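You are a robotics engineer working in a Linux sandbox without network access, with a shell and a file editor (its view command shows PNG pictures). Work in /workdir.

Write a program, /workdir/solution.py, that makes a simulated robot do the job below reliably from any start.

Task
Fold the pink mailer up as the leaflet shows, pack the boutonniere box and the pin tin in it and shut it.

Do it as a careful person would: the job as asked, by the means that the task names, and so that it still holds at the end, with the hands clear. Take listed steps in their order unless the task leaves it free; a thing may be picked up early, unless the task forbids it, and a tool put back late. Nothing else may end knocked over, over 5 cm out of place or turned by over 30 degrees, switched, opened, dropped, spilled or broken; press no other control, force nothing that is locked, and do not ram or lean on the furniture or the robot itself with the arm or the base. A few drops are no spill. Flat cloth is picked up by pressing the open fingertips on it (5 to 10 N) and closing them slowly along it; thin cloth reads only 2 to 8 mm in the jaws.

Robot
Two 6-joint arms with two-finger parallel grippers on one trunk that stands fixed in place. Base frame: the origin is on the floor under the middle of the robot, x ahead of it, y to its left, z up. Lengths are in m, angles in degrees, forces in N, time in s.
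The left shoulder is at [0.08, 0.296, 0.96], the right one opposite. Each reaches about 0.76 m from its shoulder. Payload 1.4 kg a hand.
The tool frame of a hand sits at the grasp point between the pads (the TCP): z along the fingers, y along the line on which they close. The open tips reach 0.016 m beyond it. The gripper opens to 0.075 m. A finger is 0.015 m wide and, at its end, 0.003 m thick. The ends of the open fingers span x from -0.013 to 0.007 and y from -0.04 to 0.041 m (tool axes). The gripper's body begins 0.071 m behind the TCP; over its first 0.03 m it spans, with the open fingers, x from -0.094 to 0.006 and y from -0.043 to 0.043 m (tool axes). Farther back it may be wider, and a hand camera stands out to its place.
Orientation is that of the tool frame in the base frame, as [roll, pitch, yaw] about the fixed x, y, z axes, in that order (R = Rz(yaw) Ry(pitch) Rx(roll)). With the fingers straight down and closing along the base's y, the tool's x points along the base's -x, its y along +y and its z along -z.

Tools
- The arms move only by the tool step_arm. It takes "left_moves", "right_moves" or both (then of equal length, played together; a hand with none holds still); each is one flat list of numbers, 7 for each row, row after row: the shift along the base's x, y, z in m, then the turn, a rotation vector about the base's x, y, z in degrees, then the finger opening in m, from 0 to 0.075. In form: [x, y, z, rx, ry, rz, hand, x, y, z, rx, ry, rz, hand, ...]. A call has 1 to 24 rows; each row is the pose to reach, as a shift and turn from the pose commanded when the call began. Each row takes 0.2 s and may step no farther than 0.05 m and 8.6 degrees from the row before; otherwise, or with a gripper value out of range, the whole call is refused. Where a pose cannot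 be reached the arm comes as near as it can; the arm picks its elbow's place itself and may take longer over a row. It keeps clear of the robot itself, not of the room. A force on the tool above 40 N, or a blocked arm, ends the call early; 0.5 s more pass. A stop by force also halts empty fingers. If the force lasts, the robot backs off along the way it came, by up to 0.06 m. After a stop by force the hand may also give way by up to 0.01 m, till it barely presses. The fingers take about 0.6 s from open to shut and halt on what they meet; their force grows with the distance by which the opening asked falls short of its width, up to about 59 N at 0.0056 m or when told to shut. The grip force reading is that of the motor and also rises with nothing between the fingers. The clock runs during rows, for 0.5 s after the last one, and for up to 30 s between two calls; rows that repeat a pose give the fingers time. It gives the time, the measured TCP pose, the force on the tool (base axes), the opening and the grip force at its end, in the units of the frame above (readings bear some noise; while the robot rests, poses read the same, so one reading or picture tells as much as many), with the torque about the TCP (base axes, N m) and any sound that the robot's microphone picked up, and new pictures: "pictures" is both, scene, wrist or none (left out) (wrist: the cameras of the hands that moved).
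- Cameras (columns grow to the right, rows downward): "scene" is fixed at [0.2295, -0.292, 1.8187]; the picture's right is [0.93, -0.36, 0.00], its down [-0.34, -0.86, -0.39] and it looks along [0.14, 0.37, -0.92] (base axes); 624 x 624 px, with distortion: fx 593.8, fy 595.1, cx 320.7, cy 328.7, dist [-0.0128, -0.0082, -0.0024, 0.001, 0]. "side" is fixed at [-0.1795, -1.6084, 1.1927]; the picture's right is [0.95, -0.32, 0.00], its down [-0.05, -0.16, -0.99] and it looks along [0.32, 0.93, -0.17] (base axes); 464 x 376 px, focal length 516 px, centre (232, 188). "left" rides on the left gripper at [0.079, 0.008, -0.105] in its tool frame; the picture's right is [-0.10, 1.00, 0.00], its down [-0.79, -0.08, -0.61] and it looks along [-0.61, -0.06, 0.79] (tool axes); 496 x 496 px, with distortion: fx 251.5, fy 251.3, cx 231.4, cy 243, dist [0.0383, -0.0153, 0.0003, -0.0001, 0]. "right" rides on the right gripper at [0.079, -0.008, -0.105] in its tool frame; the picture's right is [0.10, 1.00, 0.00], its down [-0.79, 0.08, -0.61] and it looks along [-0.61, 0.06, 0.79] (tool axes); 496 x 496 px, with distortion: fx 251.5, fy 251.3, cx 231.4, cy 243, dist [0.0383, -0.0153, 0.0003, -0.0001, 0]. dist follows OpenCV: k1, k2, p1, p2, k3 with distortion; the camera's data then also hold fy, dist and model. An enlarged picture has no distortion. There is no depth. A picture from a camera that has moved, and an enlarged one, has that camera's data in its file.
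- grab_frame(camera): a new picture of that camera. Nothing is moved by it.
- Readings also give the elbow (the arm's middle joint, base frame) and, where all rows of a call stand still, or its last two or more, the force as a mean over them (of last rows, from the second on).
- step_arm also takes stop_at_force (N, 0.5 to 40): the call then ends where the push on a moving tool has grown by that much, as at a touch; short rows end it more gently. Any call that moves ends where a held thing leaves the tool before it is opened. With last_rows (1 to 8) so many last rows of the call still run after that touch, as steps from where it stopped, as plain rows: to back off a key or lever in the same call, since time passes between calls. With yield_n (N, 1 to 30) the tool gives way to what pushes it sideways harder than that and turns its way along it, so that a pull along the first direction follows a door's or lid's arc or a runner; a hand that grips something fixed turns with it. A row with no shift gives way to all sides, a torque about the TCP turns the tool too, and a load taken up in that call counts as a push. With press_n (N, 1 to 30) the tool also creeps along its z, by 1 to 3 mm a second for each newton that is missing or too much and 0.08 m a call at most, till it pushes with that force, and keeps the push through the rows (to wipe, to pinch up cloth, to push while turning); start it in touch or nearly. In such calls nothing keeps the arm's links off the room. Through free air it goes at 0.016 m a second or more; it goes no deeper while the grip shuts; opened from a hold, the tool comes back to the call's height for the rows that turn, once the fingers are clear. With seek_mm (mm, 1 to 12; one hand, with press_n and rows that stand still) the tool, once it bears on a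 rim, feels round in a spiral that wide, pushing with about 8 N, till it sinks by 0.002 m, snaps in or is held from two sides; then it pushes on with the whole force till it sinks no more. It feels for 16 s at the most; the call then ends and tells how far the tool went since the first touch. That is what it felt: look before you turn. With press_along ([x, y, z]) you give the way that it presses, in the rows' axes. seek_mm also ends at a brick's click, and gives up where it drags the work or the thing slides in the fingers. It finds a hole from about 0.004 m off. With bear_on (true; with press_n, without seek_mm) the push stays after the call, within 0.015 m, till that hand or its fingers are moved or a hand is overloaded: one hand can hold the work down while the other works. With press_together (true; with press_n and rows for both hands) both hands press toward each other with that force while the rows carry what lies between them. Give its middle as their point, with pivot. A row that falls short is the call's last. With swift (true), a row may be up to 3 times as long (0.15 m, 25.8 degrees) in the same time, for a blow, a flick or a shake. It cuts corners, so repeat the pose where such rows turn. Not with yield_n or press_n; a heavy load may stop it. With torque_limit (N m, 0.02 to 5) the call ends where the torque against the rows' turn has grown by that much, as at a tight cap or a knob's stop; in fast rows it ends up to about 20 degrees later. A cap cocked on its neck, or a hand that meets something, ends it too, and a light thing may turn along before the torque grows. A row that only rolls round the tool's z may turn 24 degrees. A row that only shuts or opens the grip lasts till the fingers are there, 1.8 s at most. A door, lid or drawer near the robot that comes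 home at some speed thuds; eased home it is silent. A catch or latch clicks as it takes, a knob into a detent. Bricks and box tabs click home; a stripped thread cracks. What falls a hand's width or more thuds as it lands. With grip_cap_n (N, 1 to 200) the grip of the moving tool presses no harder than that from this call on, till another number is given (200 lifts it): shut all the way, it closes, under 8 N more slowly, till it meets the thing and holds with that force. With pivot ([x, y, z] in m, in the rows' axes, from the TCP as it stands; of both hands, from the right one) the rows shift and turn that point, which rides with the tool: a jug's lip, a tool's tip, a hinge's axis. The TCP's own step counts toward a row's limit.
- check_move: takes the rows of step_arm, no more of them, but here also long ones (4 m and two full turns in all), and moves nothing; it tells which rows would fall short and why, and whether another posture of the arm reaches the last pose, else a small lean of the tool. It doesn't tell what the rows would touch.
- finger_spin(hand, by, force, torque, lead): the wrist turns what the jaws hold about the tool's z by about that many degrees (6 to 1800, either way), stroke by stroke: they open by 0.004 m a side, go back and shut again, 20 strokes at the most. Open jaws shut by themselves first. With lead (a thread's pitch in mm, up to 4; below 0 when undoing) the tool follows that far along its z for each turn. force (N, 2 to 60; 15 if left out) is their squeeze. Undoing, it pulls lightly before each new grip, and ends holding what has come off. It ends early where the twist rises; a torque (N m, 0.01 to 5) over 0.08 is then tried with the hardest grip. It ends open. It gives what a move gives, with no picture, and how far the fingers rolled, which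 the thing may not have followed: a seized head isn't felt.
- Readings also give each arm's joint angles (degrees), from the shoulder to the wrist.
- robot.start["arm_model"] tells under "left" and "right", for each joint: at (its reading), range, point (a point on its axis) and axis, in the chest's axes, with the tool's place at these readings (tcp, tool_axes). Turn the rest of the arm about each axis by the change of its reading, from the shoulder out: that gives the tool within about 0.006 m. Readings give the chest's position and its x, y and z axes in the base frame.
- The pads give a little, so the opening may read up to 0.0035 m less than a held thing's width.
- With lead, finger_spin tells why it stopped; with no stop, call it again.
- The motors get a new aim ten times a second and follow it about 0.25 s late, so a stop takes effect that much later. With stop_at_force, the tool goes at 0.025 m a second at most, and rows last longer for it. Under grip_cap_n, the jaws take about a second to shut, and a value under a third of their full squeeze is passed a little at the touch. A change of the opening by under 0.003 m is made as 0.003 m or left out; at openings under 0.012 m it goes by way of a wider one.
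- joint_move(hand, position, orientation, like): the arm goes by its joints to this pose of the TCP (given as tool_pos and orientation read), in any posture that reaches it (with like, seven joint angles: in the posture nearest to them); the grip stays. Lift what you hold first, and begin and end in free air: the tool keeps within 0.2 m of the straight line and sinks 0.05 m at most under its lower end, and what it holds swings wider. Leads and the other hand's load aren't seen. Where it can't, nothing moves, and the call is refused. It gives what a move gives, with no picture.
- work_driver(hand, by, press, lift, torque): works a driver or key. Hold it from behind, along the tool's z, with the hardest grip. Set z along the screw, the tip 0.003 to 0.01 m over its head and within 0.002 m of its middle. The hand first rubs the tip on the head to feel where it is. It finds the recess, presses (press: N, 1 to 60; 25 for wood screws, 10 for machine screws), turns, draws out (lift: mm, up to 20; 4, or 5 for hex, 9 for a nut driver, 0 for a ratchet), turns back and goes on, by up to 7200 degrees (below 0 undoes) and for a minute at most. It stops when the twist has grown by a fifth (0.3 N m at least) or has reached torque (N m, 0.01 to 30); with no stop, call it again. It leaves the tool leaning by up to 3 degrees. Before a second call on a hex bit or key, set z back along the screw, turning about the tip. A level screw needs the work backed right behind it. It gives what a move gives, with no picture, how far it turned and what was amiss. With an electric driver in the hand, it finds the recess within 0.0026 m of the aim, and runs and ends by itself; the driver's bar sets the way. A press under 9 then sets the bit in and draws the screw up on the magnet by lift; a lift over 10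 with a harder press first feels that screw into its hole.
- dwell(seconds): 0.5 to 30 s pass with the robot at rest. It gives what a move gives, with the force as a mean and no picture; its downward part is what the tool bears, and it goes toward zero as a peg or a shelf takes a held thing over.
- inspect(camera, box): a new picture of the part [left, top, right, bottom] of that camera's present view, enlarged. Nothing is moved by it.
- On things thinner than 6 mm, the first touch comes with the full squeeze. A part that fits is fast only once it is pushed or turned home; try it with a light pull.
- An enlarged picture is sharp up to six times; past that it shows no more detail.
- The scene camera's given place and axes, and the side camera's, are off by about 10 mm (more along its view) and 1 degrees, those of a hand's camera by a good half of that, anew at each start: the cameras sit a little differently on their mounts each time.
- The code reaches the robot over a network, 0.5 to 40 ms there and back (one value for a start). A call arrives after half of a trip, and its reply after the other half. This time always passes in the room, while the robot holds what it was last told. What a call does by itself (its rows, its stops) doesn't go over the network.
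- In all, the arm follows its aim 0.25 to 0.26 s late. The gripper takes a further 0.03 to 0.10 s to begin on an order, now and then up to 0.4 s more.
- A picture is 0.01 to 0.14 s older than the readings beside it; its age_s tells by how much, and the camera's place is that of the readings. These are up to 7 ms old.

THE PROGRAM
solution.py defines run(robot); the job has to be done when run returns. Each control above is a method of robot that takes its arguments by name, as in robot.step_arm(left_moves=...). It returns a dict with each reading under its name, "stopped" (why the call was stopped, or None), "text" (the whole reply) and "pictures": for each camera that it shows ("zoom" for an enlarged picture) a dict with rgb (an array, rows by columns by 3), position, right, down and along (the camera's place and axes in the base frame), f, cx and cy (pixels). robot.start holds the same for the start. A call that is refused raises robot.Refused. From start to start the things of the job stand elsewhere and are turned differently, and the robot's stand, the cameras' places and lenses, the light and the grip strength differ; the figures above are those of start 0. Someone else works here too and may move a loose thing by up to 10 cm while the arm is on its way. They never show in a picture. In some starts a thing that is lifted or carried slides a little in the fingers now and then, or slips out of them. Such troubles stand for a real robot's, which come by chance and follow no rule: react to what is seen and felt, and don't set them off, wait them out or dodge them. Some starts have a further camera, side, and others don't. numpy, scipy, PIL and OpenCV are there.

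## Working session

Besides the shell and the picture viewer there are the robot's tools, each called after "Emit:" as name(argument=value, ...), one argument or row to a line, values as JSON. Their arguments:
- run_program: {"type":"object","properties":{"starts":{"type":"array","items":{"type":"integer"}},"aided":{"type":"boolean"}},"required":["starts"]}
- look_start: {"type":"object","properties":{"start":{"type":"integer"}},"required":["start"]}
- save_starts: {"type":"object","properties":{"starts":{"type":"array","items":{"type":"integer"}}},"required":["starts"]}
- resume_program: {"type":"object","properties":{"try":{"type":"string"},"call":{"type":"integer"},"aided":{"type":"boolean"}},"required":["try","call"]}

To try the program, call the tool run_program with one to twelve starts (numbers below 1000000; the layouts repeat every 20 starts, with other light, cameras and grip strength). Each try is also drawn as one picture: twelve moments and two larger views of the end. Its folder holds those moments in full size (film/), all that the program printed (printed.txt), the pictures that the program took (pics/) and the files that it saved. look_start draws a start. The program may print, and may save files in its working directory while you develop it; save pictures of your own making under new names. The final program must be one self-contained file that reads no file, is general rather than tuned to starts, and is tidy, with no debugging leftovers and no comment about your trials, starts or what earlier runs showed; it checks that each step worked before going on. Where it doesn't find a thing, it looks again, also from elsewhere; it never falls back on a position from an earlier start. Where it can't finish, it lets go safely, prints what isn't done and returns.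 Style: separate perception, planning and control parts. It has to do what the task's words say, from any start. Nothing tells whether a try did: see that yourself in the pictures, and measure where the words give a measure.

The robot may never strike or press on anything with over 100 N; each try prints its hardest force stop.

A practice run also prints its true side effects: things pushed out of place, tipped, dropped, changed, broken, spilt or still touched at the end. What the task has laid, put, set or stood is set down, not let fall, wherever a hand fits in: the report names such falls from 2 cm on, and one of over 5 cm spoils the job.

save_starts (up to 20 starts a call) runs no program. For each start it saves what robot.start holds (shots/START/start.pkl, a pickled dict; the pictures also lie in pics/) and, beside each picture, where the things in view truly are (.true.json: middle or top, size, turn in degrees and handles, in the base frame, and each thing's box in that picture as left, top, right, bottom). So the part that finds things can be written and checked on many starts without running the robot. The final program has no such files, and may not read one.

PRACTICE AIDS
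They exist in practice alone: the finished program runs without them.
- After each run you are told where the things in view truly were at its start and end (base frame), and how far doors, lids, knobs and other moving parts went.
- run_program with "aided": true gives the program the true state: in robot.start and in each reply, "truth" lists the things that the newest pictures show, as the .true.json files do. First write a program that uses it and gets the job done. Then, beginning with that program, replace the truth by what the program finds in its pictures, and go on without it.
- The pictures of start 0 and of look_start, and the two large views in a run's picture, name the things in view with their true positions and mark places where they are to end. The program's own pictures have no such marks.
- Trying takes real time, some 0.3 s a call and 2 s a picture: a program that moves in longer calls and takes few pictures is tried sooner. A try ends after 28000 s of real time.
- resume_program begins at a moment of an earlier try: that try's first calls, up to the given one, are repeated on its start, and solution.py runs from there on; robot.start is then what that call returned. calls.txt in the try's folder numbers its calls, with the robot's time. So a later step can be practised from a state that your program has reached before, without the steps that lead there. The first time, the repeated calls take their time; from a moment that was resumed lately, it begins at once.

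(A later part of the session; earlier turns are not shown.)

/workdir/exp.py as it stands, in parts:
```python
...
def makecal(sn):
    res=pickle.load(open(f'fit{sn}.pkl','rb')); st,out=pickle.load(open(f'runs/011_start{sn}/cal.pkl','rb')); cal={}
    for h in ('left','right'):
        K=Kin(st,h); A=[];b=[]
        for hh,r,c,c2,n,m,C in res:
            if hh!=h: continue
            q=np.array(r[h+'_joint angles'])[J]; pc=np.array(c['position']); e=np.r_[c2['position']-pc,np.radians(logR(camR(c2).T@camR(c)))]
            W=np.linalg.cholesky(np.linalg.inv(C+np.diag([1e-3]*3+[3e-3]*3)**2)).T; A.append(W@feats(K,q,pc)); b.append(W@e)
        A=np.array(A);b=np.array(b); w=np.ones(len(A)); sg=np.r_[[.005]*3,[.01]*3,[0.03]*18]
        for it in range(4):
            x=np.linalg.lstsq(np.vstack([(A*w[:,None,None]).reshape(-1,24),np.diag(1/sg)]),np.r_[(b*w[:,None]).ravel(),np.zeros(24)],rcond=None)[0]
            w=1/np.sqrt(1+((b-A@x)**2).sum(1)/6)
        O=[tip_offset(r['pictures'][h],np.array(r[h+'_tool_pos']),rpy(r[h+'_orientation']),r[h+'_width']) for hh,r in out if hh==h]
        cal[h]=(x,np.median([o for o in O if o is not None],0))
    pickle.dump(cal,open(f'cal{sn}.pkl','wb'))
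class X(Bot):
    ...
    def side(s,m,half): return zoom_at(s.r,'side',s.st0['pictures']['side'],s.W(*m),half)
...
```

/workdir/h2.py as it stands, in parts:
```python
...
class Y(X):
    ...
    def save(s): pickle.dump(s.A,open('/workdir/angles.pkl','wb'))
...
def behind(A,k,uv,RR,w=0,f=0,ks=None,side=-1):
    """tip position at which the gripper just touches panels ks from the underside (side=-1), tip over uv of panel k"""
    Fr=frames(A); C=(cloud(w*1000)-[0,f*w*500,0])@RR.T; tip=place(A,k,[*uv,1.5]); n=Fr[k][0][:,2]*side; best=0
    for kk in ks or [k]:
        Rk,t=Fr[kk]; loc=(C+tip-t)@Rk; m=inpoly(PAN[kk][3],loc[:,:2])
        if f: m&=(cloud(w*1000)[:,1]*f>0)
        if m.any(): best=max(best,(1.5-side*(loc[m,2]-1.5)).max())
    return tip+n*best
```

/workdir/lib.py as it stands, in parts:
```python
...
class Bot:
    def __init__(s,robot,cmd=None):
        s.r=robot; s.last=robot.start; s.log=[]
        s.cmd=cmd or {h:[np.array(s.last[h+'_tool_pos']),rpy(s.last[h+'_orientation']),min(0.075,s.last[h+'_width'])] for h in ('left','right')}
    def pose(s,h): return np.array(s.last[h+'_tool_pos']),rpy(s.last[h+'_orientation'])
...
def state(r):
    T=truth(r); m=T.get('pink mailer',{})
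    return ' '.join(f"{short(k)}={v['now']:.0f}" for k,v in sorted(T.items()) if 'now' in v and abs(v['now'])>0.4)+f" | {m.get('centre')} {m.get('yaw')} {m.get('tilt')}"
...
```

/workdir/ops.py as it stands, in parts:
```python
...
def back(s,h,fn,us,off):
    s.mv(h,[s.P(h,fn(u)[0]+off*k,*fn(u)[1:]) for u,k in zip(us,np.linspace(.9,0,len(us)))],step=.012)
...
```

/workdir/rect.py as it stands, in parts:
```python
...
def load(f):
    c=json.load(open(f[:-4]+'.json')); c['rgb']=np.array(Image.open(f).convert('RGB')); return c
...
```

```bash
mkdir -p /workdir/src && cd /workdir/src && cat > a_models.py <<'E'
"""Fold the pink mailer, pack the boutonniere box and the pin tin in it, and shut it.

Parts: models (card, hand, arm), perception (one filter over cameras, arms and hinges),
planning (room, grasps, fingertip paths), control (arm motion) and the job's steps.
Lengths are in mm and angles in degrees; metres appear only where the robot is called.
"""
import cv2
import numpy as np

# ======================================================================================
# Models
# ======================================================================================

TABLE = 730.0
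LEFT, RIGHT = "left", "right"
SIDE = {LEFT: 1, RIGHT: -1}
OTHER = {LEFT: RIGHT, RIGHT: LEFT}
UP = np.array([0.0, 0.0, 1.0])
DOWN = np.diag([-1.0, 1.0, -1.0])
TIP = 16.0
OPEN = 75.0


def vec(*values):
    return np.array(values, float)


def norm(v, axis=None):
    return np.linalg.norm(v, axis=axis)


def rotation(v):
    return cv2.Rodrigues(np.radians(np.asarray(v, float)))[0]


def rotvec(R):
    return np.degrees(cv2.Rodrigues(R)[0].ravel())


def rx(a):
    return rotation([a, 0, 0])


def ry(a):
    return rotation([0, a, 0])


def rz(a):
    return rotation([0, 0, a])


def wrap(a, period=360.0):
    return (a + period / 2) % period - period / 2


def blend(table, u):
    """The row of a table at the fractional index u."""
    return [np.interp(u, range(len(table)), column) for column in zip(*table)]


def jaws_across(hand, back=0, out=0):
    """Jaws close along Y; the hand leans back toward the robot and out to its own side."""
    return rx(-out * SIDE[hand]) @ ry(-back) @ DOWN


def jaws_along(hand, out=0, back=0):
    """Jaws close along X with the camera outboard; the hand leans out and back."""
    return ry(-back) @ rx(-out * SIDE[hand]) @ rz(-90 * SIDE[hand]) @ DOWN


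# The card, in the mailer's frame: origin under the middle of the base, X toward the lid.
# F front wall, B back wall, L lid, K tuck; with l or r before them: FE and BE ears,
# O outer wall, T wall top, I inner wall, W wing. Each: parent, hinge point, way out, outline.
CARD = 3.0


def _panels():
    def whole(half):
        return half + [(x, -y) for x, y in half[::-1]]

    panels = {
        "base": (None, (0, 0), (1, 0), whole([(56.4, 88.3), (-56.4, 88.3)])),
        "F": ("base", (-56.4, 0), (-1, 0), whole([(-56.4, 85), (-121, 85)])),
        "B": ("base", (56.4, 0), (1, 0), whole([(56.4, 85), (121.9, 85)])),
        "L": ("B", (121.9, 0), (1, 0), whole([(121.9, 77.3), (231.8, 77.3)])),
        "K": ("L", (231.8, 0), (1, 0),
              whole([(231.8, 72.4), (270, 72.4), (280, 69.7), (287.3, 62.4), (290, 52.4)])),
    }
    ear = [(59.2, 85), (119.2, 85), (117.3, 112), (103, 137), (63.3, 137), (59.2, 133)]
    flaps = [
        ("FE", "F", 85, [(-x, y) for x, y in ear]),
        ("BE", "B", 85, ear),
        ("O", "base", 88.3, [(57.7, 88.3), (57.7, 153.3), (-57.7, 153.3), (-57.7, 88.3)]),
        ("T", "O", 153.3, [(53.6, 153.3), (53.6, 160.3), (-53.6, 160.3), (-53.6, 153.3)]),
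        ("I", "T", 160.3, [(53.6, 160.3), (50.6, 222.2), (-50.6, 222.2), (-53.6, 160.3)]),
        ("W", "L", 77.3, [(224.5, 77.3), (204.5, 132.8), (170.5, 132.8), (146.5, 115.8),
                          (136.7, 105.3), (129.6, 94.7), (125.8, 84.3), (124.5, 77.3)]),
    ]
    for hand, s in SIDE.items():
        for name, parent, y, outline in flaps:
            parent = parent if parent in panels else hand[0] + parent
            panels[hand[0] + name] = (parent, (0, y * s), (0, s), [(a, b * s) for a, b in outline])
    return panels


PANELS = _panels()
NAMES = list(PANELS)
HINGES = NAMES[1:]
PIVOT = {k: vec(*p[1], CARD / 2) for k, p in PANELS.items()}
AXIS = {k: np.cross([*p[2], 0], UP) for k, p in PANELS.items()}


def lineage(name):
    return [] if name == "base" else lineage(PANELS[name][0]) + [name]


def panel_frame(angles, name):
    """Rotation and shift that take a panel from the flat blank to its folded place."""
    R, t = np.eye(3), np.zeros(3)
    for k in lineage(name):
        fold = rotation(AXIS[k] * angles.get(k, 0))
        R, t = R @ fold, t + R @ (PIVOT[k] - fold @ PIVOT[k])
    return R, t


def on_panel(angles, name, point):
    R, t = panel_frame(angles, name)
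    return np.asarray(point, float) @ R.T + t


def outside(angles, name):
    """The normal of the face that lies on the table in the blank."""
    return -panel_frame(angles, name)[0][:, 2]


def hand_points(width):
    """Points on the gripper, its camera and the wrist, in tool axes from between the tips."""
    points = []
    for d in (0, 8, 16, 28, 40, 49, 58, 70):
        flare = np.interp(d, [0, 40, 58], [6, 46, 94])
        y = width / 2 + np.interp(d, [0, 28, 70], [2, 7, 25])
        points += [(x, s * y, -d) for x in np.linspace(-flare, 6, int(flare / 15) + 2) for s in (1, -1)]
    points += [(x, y, -d) for d in (80, 105) for x in (-94, -60, -27, 6) for y in (-42, 0, 42)]
    points += [(-44 + 36 * np.cos(a), 36 * np.sin(a), -d)
               for d in range(130, 261, 32) for a in np.arange(6) * np.pi / 3]
    points += [(x, y, -d) for x in (65, 105) for y in (-20, 20) for d in (118, 152)]
    return np.array(points, float)


class Chain:
    """Kinematics of one arm, from the robot's own description."""

    MOVING = [0, 1, 3, 4, 5, 6]
    STIFFNESS = vec(280, 380, 280, 19, 15, 10)
    MASSES = vec(1.2, 1.0, 0.4, 0.4, 0.6)

    def __init__(self, start, hand):
        model = start["arm_model"][hand]
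        chest = vec(*start["chest position"]) * 1000
        self.rest = np.array(model["at"])[self.MOVING]
        self.limits = np.array(model["range"])[self.MOVING]
        self.points = np.array(model["point"])[self.MOVING] * 1000 + chest
        axes = np.array(model["axis"])[self.MOVING]
        self.axes = axes / norm(axes, 1)[:, None]
        self.tcp = np.array(model["tcp"]) * 1000 + chest
        self.tool = rotation(rotvec(np.array(model["tool_axes"], float).T))

    def forward(self, q):
        """The tool's place and axes, and each joint's point and axis."""
        R, t, points, axes = np.eye(3), np.zeros(3), [], []
        for point, axis, angle in zip(self.points, self.axes, q - self.rest):
            points.append(R @ point + t)
            axes.append(R @ axis)
            step = rotation(axis * angle)
            R, t = R @ step, t + R @ (point - step @ point)
        return R @ self.tcp + t, R @ self.tool, np.array(points), np.array(axes)

    def inverse(self, p, R, q=None):
        """Joint angles for a pose, and what is left of the error."""
        if q is None:
            reach = p - self.points[1]
            q = vec(-np.degrees(np.arctan2(reach[1], reach[0])), 50, 70, 60, 90, 0)
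        for _ in range(40):
            here, axes_here, points, axes = self.forward(q)
            error = np.r_[p - here, 200 * np.radians(rotvec(R @ axes_here.T))]
            if norm(error) < 0.2:
                break
            J = np.vstack([np.cross(axes, here - points).T, 200 * axes.T])
            step = np.degrees(np.linalg.solve(J.T @ J + 10 * np.eye(6), J.T @ error))
            q = np.clip(q + step * min(1, 20 / np.abs(step).max()), *self.limits.T)
        return q, norm(error)

    def weight(self, q):
        """Gravity's torque on each joint in N m."""
        p, R, points, axes = self.forward(q)
        centres = np.vstack([(points[1:4] + points[2:5]) / 2, points[5], p + R @ [-40, 0, -100]])
        levers = np.cross(centres[None] - points[:, None], -9.8e-3 * UP)
        borne = np.arange(5)[None] >= np.arange(6)[:, None] - 1
        return np.einsum("jk,jkc,jc->j", borne * self.MASSES, levers, axes)

    def shifted(self, q, change, p, R):
        """The pose p, R as it moves when the joints change."""
        p0, R0 = self.forward(q)[:2]
        p1, R1 = self.forward(q + change)[:2]
        return p + p1 - p0, R1 @ R0.T @ R

    def give(self, q, point, force):
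        """How far the soft joints must be aimed past q to push with a force at a point."""
        points, axes = self.forward(q)[2:]
        return np.degrees(np.cross(axes, point - points) @ force / 1000 / self.STIFFNESS)
E
cat > b_percept.py <<'E'
from a_models import *

# ======================================================================================
# Perception
# ======================================================================================


def read_arm(reply, hand):
    """Joint angles, TCP and tool axes as the motors report them."""
    roll, pitch, yaw = reply[hand + "_orientation"]
    return (np.array(reply[hand + "_joint angles"])[Chain.MOVING],
            np.array(reply[hand + "_tool_pos"]) * 1000, rz(yaw) @ ry(pitch) @ rx(roll))


def sample(image, uv):
    uv = np.asarray(uv, np.float32)
    grid = uv if uv.ndim == 3 else uv[:, None]
    values = cv2.remap(image, grid[..., 0], grid[..., 1], cv2.INTER_LINEAR)
    return values if uv.ndim == 3 else values[:, 0]


class View:
    """One picture with its lens, its colour classes and the readings beside it."""

    def __init__(self, camera, picture, reply):
        self.hand = camera if camera in SIDE else None
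        self.arm = read_arm(reply, camera) if self.hand else None
        self.width = reply[camera + "_width"] * 1000 if self.hand else None
        self.given = (np.array(picture["position"]) * 1000,
                      rotation(rotvec(np.array([picture[k] for k in ("right", "down", "along")], float).T)))
        self.position, self.axes = self.given
        self.focal = vec(picture["f"], picture.get("fy", picture["f"]))
        self.centre = vec(picture["cx"], picture["cy"])
        self.distortion = picture.get("dist", [0] * 5)
        self.size = vec(*picture["rgb"].shape[1::-1])
        self.rgb = cv2.GaussianBlur(picture["rgb"].astype(np.float32), (0, 0), 0.7)
        r, g, b = cv2.split(self.rgb)
        total = r + g + b + 30
        self.magenta = r + b - 2 * g
        self.pink = np.clip((self.magenta / total - 0.035) / 0.08, 0, 1)
        self.wood = np.clip(((g - b) / total - 0.035) / 0.04, 0, 1) * (1 - self.pink)
        known = self.pink + self.wood > 0.7
        self.light = total / (np.median(total[known]) if known.any() else total.mean())
        plain = np.clip(1 - 1.5 * (self.pink + self.wood), 0, 1)
        self.robot = plain * np.clip((0.72 - self.light) / 0.1, 0, 1) if self.hand else plain

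    def local(self, points):
        return (np.atleast_2d(points) - self.position) @ self.axes

    def project(self, points):
        """Pixels of points; those behind the camera or far off its axis land outside."""
        d = self.local(points)
        x, y = (d[:, :2] / np.maximum(d[:, 2:], 1e-3)).clip(-2, 2).T
        k1, k2, p1, p2, k3 = self.distortion
        r = np.minimum(x * x + y * y, 3)
        gain = 1 + r * (k1 + r * (k2 + r * k3))
        bent = np.c_[x * gain + 2 * p1 * x * y + p2 * (r + 2 * x * x),
                     y * gain + p1 * (r + 2 * y * y) + 2 * p2 * x * y]
        return self.centre + self.focal * bent

    def holds(self, uv, border=3):
        return ((uv > border) & (uv < self.size - 1 - border)).all(-1)

    def pull(self, points, normals):
        """How each point's pixel moves along its normal per mm of the point's motion."""
        d = self.local(points)
        n = normals * self.focal / d[:, 2:]
        return np.c_[n, -(n * d[:, :2]).sum(1) / d[:, 2]] @ self.axes.T

    def from_above(self, image, xs, ys, z=TABLE):
        """An image resampled on a level grid; rows follow x and columns y."""
        grid = np.stack(np.broadcast_arrays(xs[:, None], ys[None], z), -1)
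        return sample(image, self.project(grid.reshape(-1, 3)).reshape(len(xs), len(ys), 2))

    def cast(self, points, z=TABLE):
        """Where the rays through points meet a level plane."""
        rays = points - self.position
        return (self.position + rays * ((z - self.position[2]) / rays[:, 2:]))[:, :2]


class Outline:
    """Sample points on the card's cut edges and folds, and which of them a camera sees."""

    SPACING = 4.5

    def __init__(self):
        rows, self.bounds = [], []
        for index, (name, (parent, _, _, corners)) in enumerate(PANELS.items()):
            a = np.array(corners, float)
            b = np.roll(a, -1, 0)
            out = (b - a)[:, ::-1] * [1, -1] / norm(b - a, 1)[:, None]
            out *= np.sign(((a - a.mean(0)) * out).sum(1))[:, None]
            self.bounds.append((out, (a * out).sum(1)))
            children = [k for k in HINGES if PANELS[k][0] == name]
            for p, q, n in zip(a, b, out):
                fold = parent is not None and self._along(name, p, q)
                if any(self._along(k, p, q) for k in children):
                    continue
                count = int((norm(q - p) - 3) / self.SPACING)
                for u in (np.arange(count) + 1) / (count + 1):
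                    point = p + (q - p) * u
                    if not self._irregular(name, point):
                        rows.append((*point, CARD / 2, *n, 0, index, fold))
        rows = np.array(rows, float)
        self.points, self.out = rows[:, :3], rows[:, 3:6]
        self.panel, self.fold = rows[:, 6].astype(int), rows[:, 7] > 0
        self.parent = np.array([NAMES.index(PANELS[k][0] or "base") for k in NAMES])[self.panel]
        self.moved_by = np.array([[h in lineage(k) for h in HINGES] for k in NAMES])

    @staticmethod
    def _along(hinge, p, q):
        return all(abs((c - PIVOT[hinge][:2]) @ PANELS[hinge][2]) < 0.1 for c in (p, q))

    @staticmethod
    def _irregular(name, point):
        """The thumb notch and the tabs, which the convex outlines leave out."""
        x, y = np.abs(point)
        return (name == "F" and x > 120 and y < 14) or (name[-1] == "I" and y > 222 and 17 < x < 43)

    def _hits(self, frames, eye, points, skip, margin):
        """For each ray from the eye through a point: the nearest panel hit, as a part of the way."""
        nearest = np.full(len(points), np.inf)
        for index, ((R, t), (normals, offsets)) in enumerate(zip(frames, self.bounds)):
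            start, rays = (eye - t) @ R, (points - eye) @ R
            for z in (0.0, CARD):
                part = (z - start[2]) / np.where(np.abs(rays[:, 2]) < 1e-6, 1e-6, rays[:, 2])
                flat = start[:2] + part[:, None] * rays[:, :2]
                inside = (flat @ normals.T < offsets + margin).all(1) & (part > 0)
                inside &= (skip != index).all(0)
                nearest = np.where(inside, np.minimum(nearest, part), nearest)
        return nearest

    def edges(self, frames, view, panels=None):
        """Where the picture should step from pink to not pink: points, pixels, the way of the
        step, the width of the cut edge beyond it in pixels, and each point's panel."""
        pick = np.ones(len(self.panel), bool) if panels is None else np.isin(self.panel, panels)
        panel, parent, fold = self.panel[pick], self.parent[pick], self.fold[pick]
        Rs, ts = (np.array(part) for part in zip(*frames))
        mid = np.einsum("nij,nj->ni", Rs[panel], self.points[pick]) + ts[panel]
        out, up = np.einsum("nij,nj->ni", Rs[panel], self.out[pick]), Rs[panel, :, 2]
        to_eye = view.position - mid
        distance = norm(to_eye, 1)
        scale = view.focal[0] / distance
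        across = np.cross(np.cross(out, up), to_eye)
        across /= norm(across, 1)[:, None] + 1e-9
        face, cut = (up * to_eye).sum(1), (out * to_eye).sum(1)
        across *= np.sign((across * out).sum(1) + 1e-9)[:, None]
        band = CARD * np.abs((across * up).sum(1)) * scale * (cut > 0) * ~fold
        face_seen = np.abs((across * out).sum(1)) * scale > 0.06
        half = np.sign(face)[:, None] * up * CARD / 2
        rounds = fold & (face * (Rs[parent, :, 2] * to_eye).sum(1) < 0)

        near = np.where(fold[:, None], mid + across * CARD / 2, mid + half)
        far = mid - half
        skip = np.array([panel, np.where(fold, parent, panel)])
        hidden = self._hits(frames, view.position, near, skip, 1.5) < 1 - 5 / distance
        beyond = np.where((band > 0)[:, None], far, near) + across * (1.5 / scale)[:, None]
        backed = self._hits(frames, view.position, beyond, skip, 0.0)
        hidden |= backed < 1 - 5 / distance
        backed = np.isfinite(backed)
        first = ~hidden & face_seen & (~fold | rounds) & ((band > 1.2) | ~backed)
        second = ~hidden & (band > 1.8) & backed

        points = np.vstack([near[first], far[second]])
        ways = np.vstack([across[first], -across[second]])
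        along = np.cross(out, up)
        uv = view.project(points)
        tangent = view.project(points + np.vstack([along[first], along[second]])) - uv
        normals = tangent[:, ::-1] * [1, -1] / (norm(tangent, 1)[:, None] + 1e-9)
        normals *= np.sign(((view.project(points + ways) - uv) * normals).sum(1))[:, None]
        keep = view.holds(uv) & (view.local(points)[:, 2] > 40)
        keep &= norm(tangent, 1) > 0.25 * np.r_[scale[first], scale[second]]
        found = points, uv, normals, np.r_[band[first], band[second]], np.r_[panel[first], panel[second]]
        return [part[keep] for part in found]


def find_steps(view, uv, normals, band, reach):
    """Search along each normal for a step from pink; gives offsets and whether one was found."""
    offsets = np.arange(-np.ceil(reach.max()) - 3, np.ceil(reach.max()) + 3.1, 0.5)
    line = uv[:, None] + normals[:, None] * offsets[None, :, None]
    pink, magenta = sample(view.pink, line), sample(view.magenta, line)
    offsets, line = offsets[6:-6], line[:, 6:-6]
    inner = (pink[:, :-12] + pink[:, 2:-10] + pink[:, 4:-8]) / 3
    outer = np.minimum(pink[:, 8:-4], pink[:, 10:-2])
    slope = (magenta[:, 5:-7] - magenta[:, 7:-5]) / (np.abs(magenta[:, 2:-10]) + 12)
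    past = line + normals[:, None] * (band[:, None, None] + 4)
    valid = (inner > 0.6) & (outer < 0.6) & (sample(view.robot, past) < 0.5) & view.holds(line)
    ratio = offsets[None] / reach[:, None]
    score = np.where(valid & (np.abs(ratio) <= 1), (inner - outer) * slope.clip(0, 0.8) * (1 - 0.5 * ratio ** 2), 0)
    best = score.argmax(1).clip(1, len(offsets) - 2)
    rows = np.arange(len(best))
    a, b, c = (slope[rows, best + i] for i in (-1, 0, 1))
    fine = np.where(2 * b > a + c, 0.25 * (c - a) / np.maximum(2 * b - a - c, 1e-6), 0).clip(-0.5, 0.5)
    return offsets[best] + fine, score[rows, best] > 0.06


def find_fingertip(view, uv, radius=20, zoom=4):
    """The top of the dark finger near a pixel, if it stands out from what is behind it."""
    u, v = np.round(uv).astype(int)
    patch = cv2.resize(view.light[v - radius:v + 2 * radius, u - radius:u + radius], None,
                       fx=zoom, fy=zoom, interpolation=cv2.INTER_CUBIC)
    dark, bright = np.percentile(patch[-10 * zoom:], 15), np.median(patch[:zoom * radius])
    labels = cv2.connectedComponents((patch < (dark + bright) / 2).astype(np.uint8))[1]
    if bright < 1.4 * dark or not labels[-1].any():
        return None
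    rows, columns = np.nonzero(labels == np.bincount(labels[-1][labels[-1] > 0]).argmax())
    if rows.min() == 0:
        return None
    column = columns[rows < rows.min() + 2 * zoom].mean()
    return vec(u - radius + (column + 0.5) / zoom - 0.5, v - radius + rows.min() / zoom - 0.5)


class Belief:
    """Iterated Kalman filter over the mailer's pose and hinges, the scene camera's pose and,
    for each arm, its camera mount, joint offsets, sag, footing and a local remainder."""

    POSE, HINGE, SCENE = slice(0, 3), slice(3, 19), slice(19, 25)
    ARM = {LEFT: 25, RIGHT: 55}
    LOCAL = vec(0.7, 0.7, 0.7, 0.18, 0.18, 0.18)

    def __init__(self, chains):
        self.chains, self.outline = chains, Outline()
        arm = np.r_[[4] * 3, [0.6] * 3, [1.7] * 6, [0.3, 0.3, 0.3, 0.6, 0.6, 0.6], [3] * 3, [0.4] * 3, self.LOCAL]
        spread = np.r_[50, 50, 20, [0.05] * 16, [10] * 3, [0.8] * 3, arm, arm]
        self.x, self.P = np.zeros(len(spread)), np.diag(spread ** 2)
        self.seen_at = {hand: chain.rest for hand, chain in chains.items()}

    # ---- what is believed

    @property
    def angles(self):
        return dict(zip(HINGES, self.x[self.HINGE]))

    @property
    def pose(self):
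        return self.x[self.POSE].copy()

    def frames(self, x):
        angles, heading, origin = dict(zip(HINGES, x[self.HINGE])), rz(x[2]), vec(x[0], x[1], TABLE)
        return [(heading @ R, origin + heading @ t) for R, t in (panel_frame(angles, k) for k in NAMES)]

    def _parts(self, hand, x):
        return x[self.ARM[hand]:self.ARM[hand] + 30].reshape(5, 6)

    def _nearness(self, hand, q):
        return np.exp(-norm(q - self.seen_at[hand]) / 40)

    def true_tool(self, hand, q, p, R, x=None):
        """Where the tool really is when the motors read q, p and R."""
        chain = self.chains[hand]
        _, offsets, sag, footing, local = self._parts(hand, self.x if x is None else x)
        p, R = chain.shifted(q, offsets + sag * chain.weight(q), p, R)
        local = local * self._nearness(hand, q)
        lean = rotation(footing[3:])
        p = chain.points[0] + lean @ (p - chain.points[0]) + footing[:3] + local[:3]
        return p, rotation(local[3:]) @ lean @ R

    def place(self, view, x=None):
        """Give a view its believed pose; returns how that pose (shift, turn in rad) follows the state."""
        x = self.x if x is None else x
        position, axes = view.given
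        G, radian = np.zeros((6, len(x))), np.pi / 180
        if view.hand is None:
            view.position, view.axes = position + x[self.SCENE][:3], rotation(x[self.SCENE][3:]) @ axes
            G[:, self.SCENE] = np.diag([1, 1, 1, radian, radian, radian])
            return G
        q, p, R = view.arm
        chain, mount = self.chains[view.hand], self._parts(view.hand, x)[0]
        tool, tool_axes = self.true_tool(view.hand, q, p, R, x)
        view.position = tool + tool_axes @ (R.T @ (position - p) + mount[:3])
        view.axes = tool_axes @ rotation(mount[3:]) @ R.T @ axes

        def turns(about, spin):
            return np.vstack([np.cross(spin, view.position - about).T, spin.T]) * radian

        def shifts(ways):
            return np.vstack([ways, np.zeros((3, 3))])

        joints = turns(*chain.forward(q)[2:])
        G[:, self.ARM[view.hand]:self.ARM[view.hand] + 30] = np.hstack([
            shifts(tool_axes), turns(view.position, tool_axes.T), joints, joints * chain.weight(q),
            shifts(np.eye(3)), turns(chain.points[0], np.eye(3)), shifts(np.eye(3)), turns(tool, np.eye(3))])
        return G

    # ---- what the robot's own actions are expected to change

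    def _reset(self, index, value, spread):
        self.P[index, :] = self.P[:, index] = 0
        self.x[index], self.P[index, index] = value, spread ** 2

    def expect(self, hinge, angle, spread):
        self._reset(3 + HINGES.index(hinge), angle, spread)

    def expect_pose(self, pose, shift, turn):
        for index, (value, spread) in enumerate(zip(pose, (shift, shift, turn))):
            self._reset(index, value, spread)

    def loosen(self, shift=0.0, turn=0.0, **hinges):
        self.P[self.POSE, self.POSE] += np.diag([shift ** 2, shift ** 2, turn ** 2])
        for hinge, spread in hinges.items():
            index = 3 + HINGES.index(hinge)
            self.P[index, index] += spread ** 2

    def spread(self, hinge):
        index = 3 + HINGES.index(hinge)
        return np.sqrt(self.P[index, index])

    def _renew_local(self, view, loaded):
        keep = 0.0 if loaded else 0.9 * self._nearness(view.hand, view.arm[0])
        part = slice(self.ARM[view.hand] + 24, self.ARM[view.hand] + 30)
        self.x[part] *= keep
        self.P[part, :] *= keep
        self.P[:, part] *= keep
        self.P[part, part] += np.diag((self.LOCAL * (4 if loaded else 1)) ** 2) * (1 - keep ** 2)
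        self.seen_at[view.hand] = view.arm[0]

    # ---- measurements

    def _model(self, view, x):
        """The expected edges in a view and their Jacobian."""
        G, frames = self.place(view, x), self.frames(x)
        points, uv, normals, band, panel = self.outline.edges(frames, view)
        pull = view.pull(points, normals)
        J = -np.hstack([pull, np.cross(points - view.position, pull)]) @ G
        J[:, :2] += pull[:, :2]
        J[:, 2] += np.radians(np.cross(points - [x[0], x[1], 0], pull)[:, 2])
        for i, (hinge, (R, t)) in enumerate(zip(HINGES, frames[1:])):
            lever = np.cross(points - R @ PIVOT[hinge] - t, pull) @ (R @ AXIS[hinge])
            J[:, 3 + i] += np.radians(lever) * self.outline.moved_by[panel, i]
        return uv, normals, band, J, norm(pull, 1)

    def see(self, view, loaded=False):
        """Fit the card's edges in a view. Returns the share of the expected edges that was
        found; a fit that finds too few is dropped."""
        if view.hand:
            self._renew_local(view, loaded)
        information, x, P = np.linalg.inv(self.P), self.x.copy(), self.P
        share, widest = 0.0, None
        for step in range(8):
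            uv, normals, band, J, scale = self._model(view, x)
            if len(uv) < 12:
                return 0.0
            doubt = np.sqrt(np.einsum("ni,ij,nj->n", J, self.P, J)).clip(0, 20)
            reach = np.maximum(2.6 * doubt * 0.6 ** step, 2.5 + 0.6 * scale)
            widest = reach.max() / (2.5 + 0.6 * scale.max())
            offsets, found = find_steps(view, uv, normals, band, reach)
            noise, dx = np.hypot(0.35, 0.3 * scale), np.zeros(len(x))
            for tighten in (1, 0.6, 0.35, 0.2):
                tolerance = np.maximum(reach * tighten * 0.6, 1.3 * noise)
                weight = found / (1 + ((offsets - J @ dx) / tolerance) ** 2) ** 2
                weight /= 8 * np.maximum(noise, tolerance / 3) ** 2
                P = np.linalg.inv(information + J.T @ (J * weight[:, None]))
                dx = P @ (J.T @ (weight * offsets) - information @ (x - self.x))
            x += dx
            good = found & (np.abs(offsets - J @ dx) < 2.5 * noise)
            free = sample(view.robot, uv + normals * (band[:, None] + 4)) < 0.5
            share = good.sum() / max((free | good).sum(), 20)
            if widest <= 1 and np.abs(J @ dx).max() < 1.5:
                break
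        if share > 0.4:
            self.x, self.P = x, (P + P.T) / 2
        self.place(view)
        return share

    def see_fingertips(self, views):
        """Tie a hand's camera to its fingers, from views with the jaws open."""
        hand, errors = views[0].hand, []
        for view in views:
            self.place(view)
            tool, axes = self.true_tool(hand, *view.arm)
            tips = tool + np.array([(6, s * (view.width / 2 + 1.2), TIP) for s in (-1, 1)]) @ axes.T
            expected = view.project(tips)
            found = [find_fingertip(view, uv) for uv in expected]
            errors.append([np.full(2, np.nan) if f is None else f - e for f, e in zip(found, expected)])
        errors = np.array(errors).reshape(len(views), 4)
        if np.isnan(errors).all(0).any():
            return False
        tips = tips.repeat(2, 0)
        pull = view.pull(tips, np.tile(np.eye(2), (2, 1)))
        J = np.zeros((4, len(self.x)))
        J[:, self.ARM[hand]:self.ARM[hand] + 6] = -np.hstack(
            [pull @ axes, np.radians(np.cross(tips - view.position, pull)) @ axes])
        gain = self.P @ J.T @ np.linalg.inv(J @ self.P @ J.T + 0.35 ** 2 * np.eye(4))
        self.x, self.P = self.x + gain @ np.nanmedian(errors, 0), self.P - gain @ J @ self.P
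        return True

    def search(self, view, turns):
        """Find the mailer anywhere on the table by its silhouette, at the headings given.
        Returns its pose and how much of the silhouette is pink."""
        self.place(view)
        cell, half = 4.0, 85
        xs, ys = np.arange(-200, 1100, cell), np.arange(-650, 800, cell)
        evidence = view.from_above(view.pink - view.wood, xs, ys)
        best = (-np.inf, None)
        for heading in turns:
            x = self.x.copy()
            x[2] = heading
            shape = np.zeros((2 * half + 1, 2 * half + 1), np.float32)
            for (R, t), panel in zip(self.frames(x), PANELS.values()):
                corners = view.cast(np.array([(*c, CARD) for c in panel[3]]) @ R.T + t)
                cells = ((corners - x[:2]) / cell + half)[:, ::-1]
                cv2.fillConvexPoly(shape, np.round(cells * 16).astype(np.int32), 1.0, shift=4)
            _, score, _, (j, i) = cv2.minMaxLoc(cv2.matchTemplate(evidence, shape, cv2.TM_CCORR))
            if score / shape.sum() > best[0]:
                best = (score / shape.sum(), vec(xs[i + half], ys[j + half], heading))
        return best[1], best[0]
E
cat > /workdir/dv.py <<'E'
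"""dev helpers"""
import sys,pickle,time,glob,json; sys.path.insert(0,'/workdir/src'); sys.path.insert(0,'/workdir')
from b_percept import *
from PIL import Image
np.set_printoptions(suppress=True,linewidth=170,precision=2)
def overlay(b,v,S=1.5):
    uv,n,band,J,sc=b._model(v,b.x); im=cv2.resize(v.rgb.astype(np.uint8),None,fx=S,fy=S,interpolation=cv2.INTER_CUBIC)
    if len(uv):
        off,ok=find_steps(v,uv,n,band,2.5+.6*sc); good=ok&(np.abs(off)<2.5*np.hypot(.35,.3*sc)); rob=sample(v.robot,uv+n*(band[:,None]+4))>.5
        for p,g,r in zip(uv,good,rob): cv2.circle(im,tuple(int(round(a)) for a in (p+.5)*S-.5),1,(0,255,0) if g else (0,128,255) if r else (255,255,0),-1)
    return im
def grid(ims,cols,size,f='/workdir/v/a.png'):
    ims=[cv2.resize(i,(size,size),interpolation=cv2.INTER_AREA) for i in ims]; ims+=[ims[0]*0]*(-len(ims)%cols)
    Image.fromarray(np.vstack([np.hstack(ims[i:i+cols]) for i in range(0,len(ims),cols)])).save(f)
E
cat > /workdir/t.py <<'E'
from dv import *
ims=[]
for sn in (0,8,11,17):
    st,out=pickle.load(open(f'runs/058_start{sn}/cal.pkl','rb')); b=Belief({h:Chain(st,h) for h in SIDE})
    v=View('scene',out[0]['pictures']['scene'],out[0]); t=time.time(); b.x[:2]=400,0; pose,sc=b.search(v,np.arange(-180,180,5)); print(sn,pose,round(sc,2),round(time.time()-t,2))
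    b.expect_pose(pose,12,3); t=time.time(); s=b.see(v); v=View('scene',out[1]['pictures']['zoom'],out[1]); s2=b.see(v); print(' scene',round(s,2),round(s2,2),b.pose,round(time.time()-t,2)); ims.append(overlay(b,v))
    V={h:[View(h,r['pictures'][h],r) for r in out[2:]] for h in SIDE}
    for h in SIDE: print(b.see_fingertips(V[h]),end=' ')
    t=time.time()
    for i in range(6):
        for h in SIDE:
            v=V[h][i]; p0=b.true_tool(h,*v.arm)[0]-np.r_[b.pose[:2],0]; s=b.see(v); p1=b.true_tool(h,*v.arm)[0]-np.r_[b.pose[:2],0]; print(f'{s:.2f}/{norm(p1-p0):.1f}',end=' ')
            if (i,h) in ((2,LEFT),(4,RIGHT)): ims.append(overlay(b,v))
    print('\n',round(time.time()-t,2),b.pose,b.x[b.SCENE]); print(b._parts(LEFT,b.x).round(1).ravel())
grid(ims,3,500)
E
cd /workdir; python3 t.py
```

```text
0 [424. 166. -25.] 0.85 0.18
 scene 1.0 0.99 [420.94 155.11 -25.49] 0.11
True True 0.88/25.7 0.91/7.7 0.91/3.3 0.94/2.8 0.94/0.6 0.99/3.4 0.98/1.5 0.97/2.4 0.98/2.7 0.92/0.7 0.71/0.7 0.96/0.9 
 0.68 [391.92 155.7  -24.33] [-15.73   4.43  -1.51  -0.88   0.34   1.27]
[ 1.9 -0.2 -4.2  0.4  0.7  0.2 -1.7  1.  -0.7  4.8 -0.1  1.   0.  -0.   0.1  0.6  0.3 -0.   3.9  1.9 -0.3 -0.3 -0.   0.1  0.4 -0.1  0.2 -0.  -0.  -0. ]
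8 [288. -78.   0.] 0.58 0.18
 scene 0.69 0.85 [294.1  -77.39  -2.17] 0.16
True True 0.89/6.6 0.95/6.1 1.00/1.7 0.98/3.1 0.99/0.9 0.99/2.0 0.98/2.1 0.96/1.8 0.98/2.8 0.88/1.8 0.74/1.3 0.96/1.2 
 0.63 [296.34 -72.15  -1.8 ] [-3.57  2.88  6.61  0.04 -0.48  0.41]
[-5.7 -2.5  7.6  0.2 -0.2 -0.2 -0.7  0.5 -0.8  2.   1.6 -2.8  0.  -0.   0.1  0.4  0.6 -0.   1.2 -3.3 -0.4  0.1 -0.1  0.   0.  -0.7  0.3 -0.  -0.  -0. ]
11 [300.  26. -15.] 0.88 0.16
 scene 0.99 0.99 [304.14  25.93 -14.55] 0.11
True True 0.87/11.3 0.92/9.9 0.79/2.2 0.94/3.5 0.97/2.5 0.92/2.3 0.98/1.1 0.97/2.4 0.90/1.6 0.94/1.3 0.66/0.8 0.92/0.4 
 0.57 [300.48  17.34 -14.52] [-6.09 -7.74 -4.31 -0.12 -0.33 -0.11]
[-3.6 -1.1 -0.9 -0.1 -0.4  0.  -0.4  0.3 -0.6  2.2 -1.7  2.1  0.  -0.   0.1  0.4  0.4 -0.  -0.1  0.9 -0.7 -0.1 -0.1  0.   0.3 -0.2  0.2 -0.  -0.1  0. ]
17 [248.   6.  10.] 0.83 0.16
 scene 1.0 0.97 [249.6    7.91  10.69] 0.1
True True 0.93/7.6 0.97/6.4 0.96/2.2 1.00/2.5 0.95/3.1 0.99/3.8 0.93/1.7 0.97/3.9 0.84/2.1 0.85/4.2 0.59/1.2 0.76/1.2 
 0.57 [240.3    8.91  11.87] [ -7.47  -1.35 -24.33   0.25  -0.29   1.12]
[-0.6 -0.9 -5.4  0.6  0.2 -0.1 -0.5  1.3 -0.8  3.3  1.  -0.1  0.  -0.1  0.1  0.4  0.3 -0.   2.8 -0.4  0.6  0.5 -0.3  0.  -0.3 -0.4  0.4 -0.1  0.  -0. ]
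```

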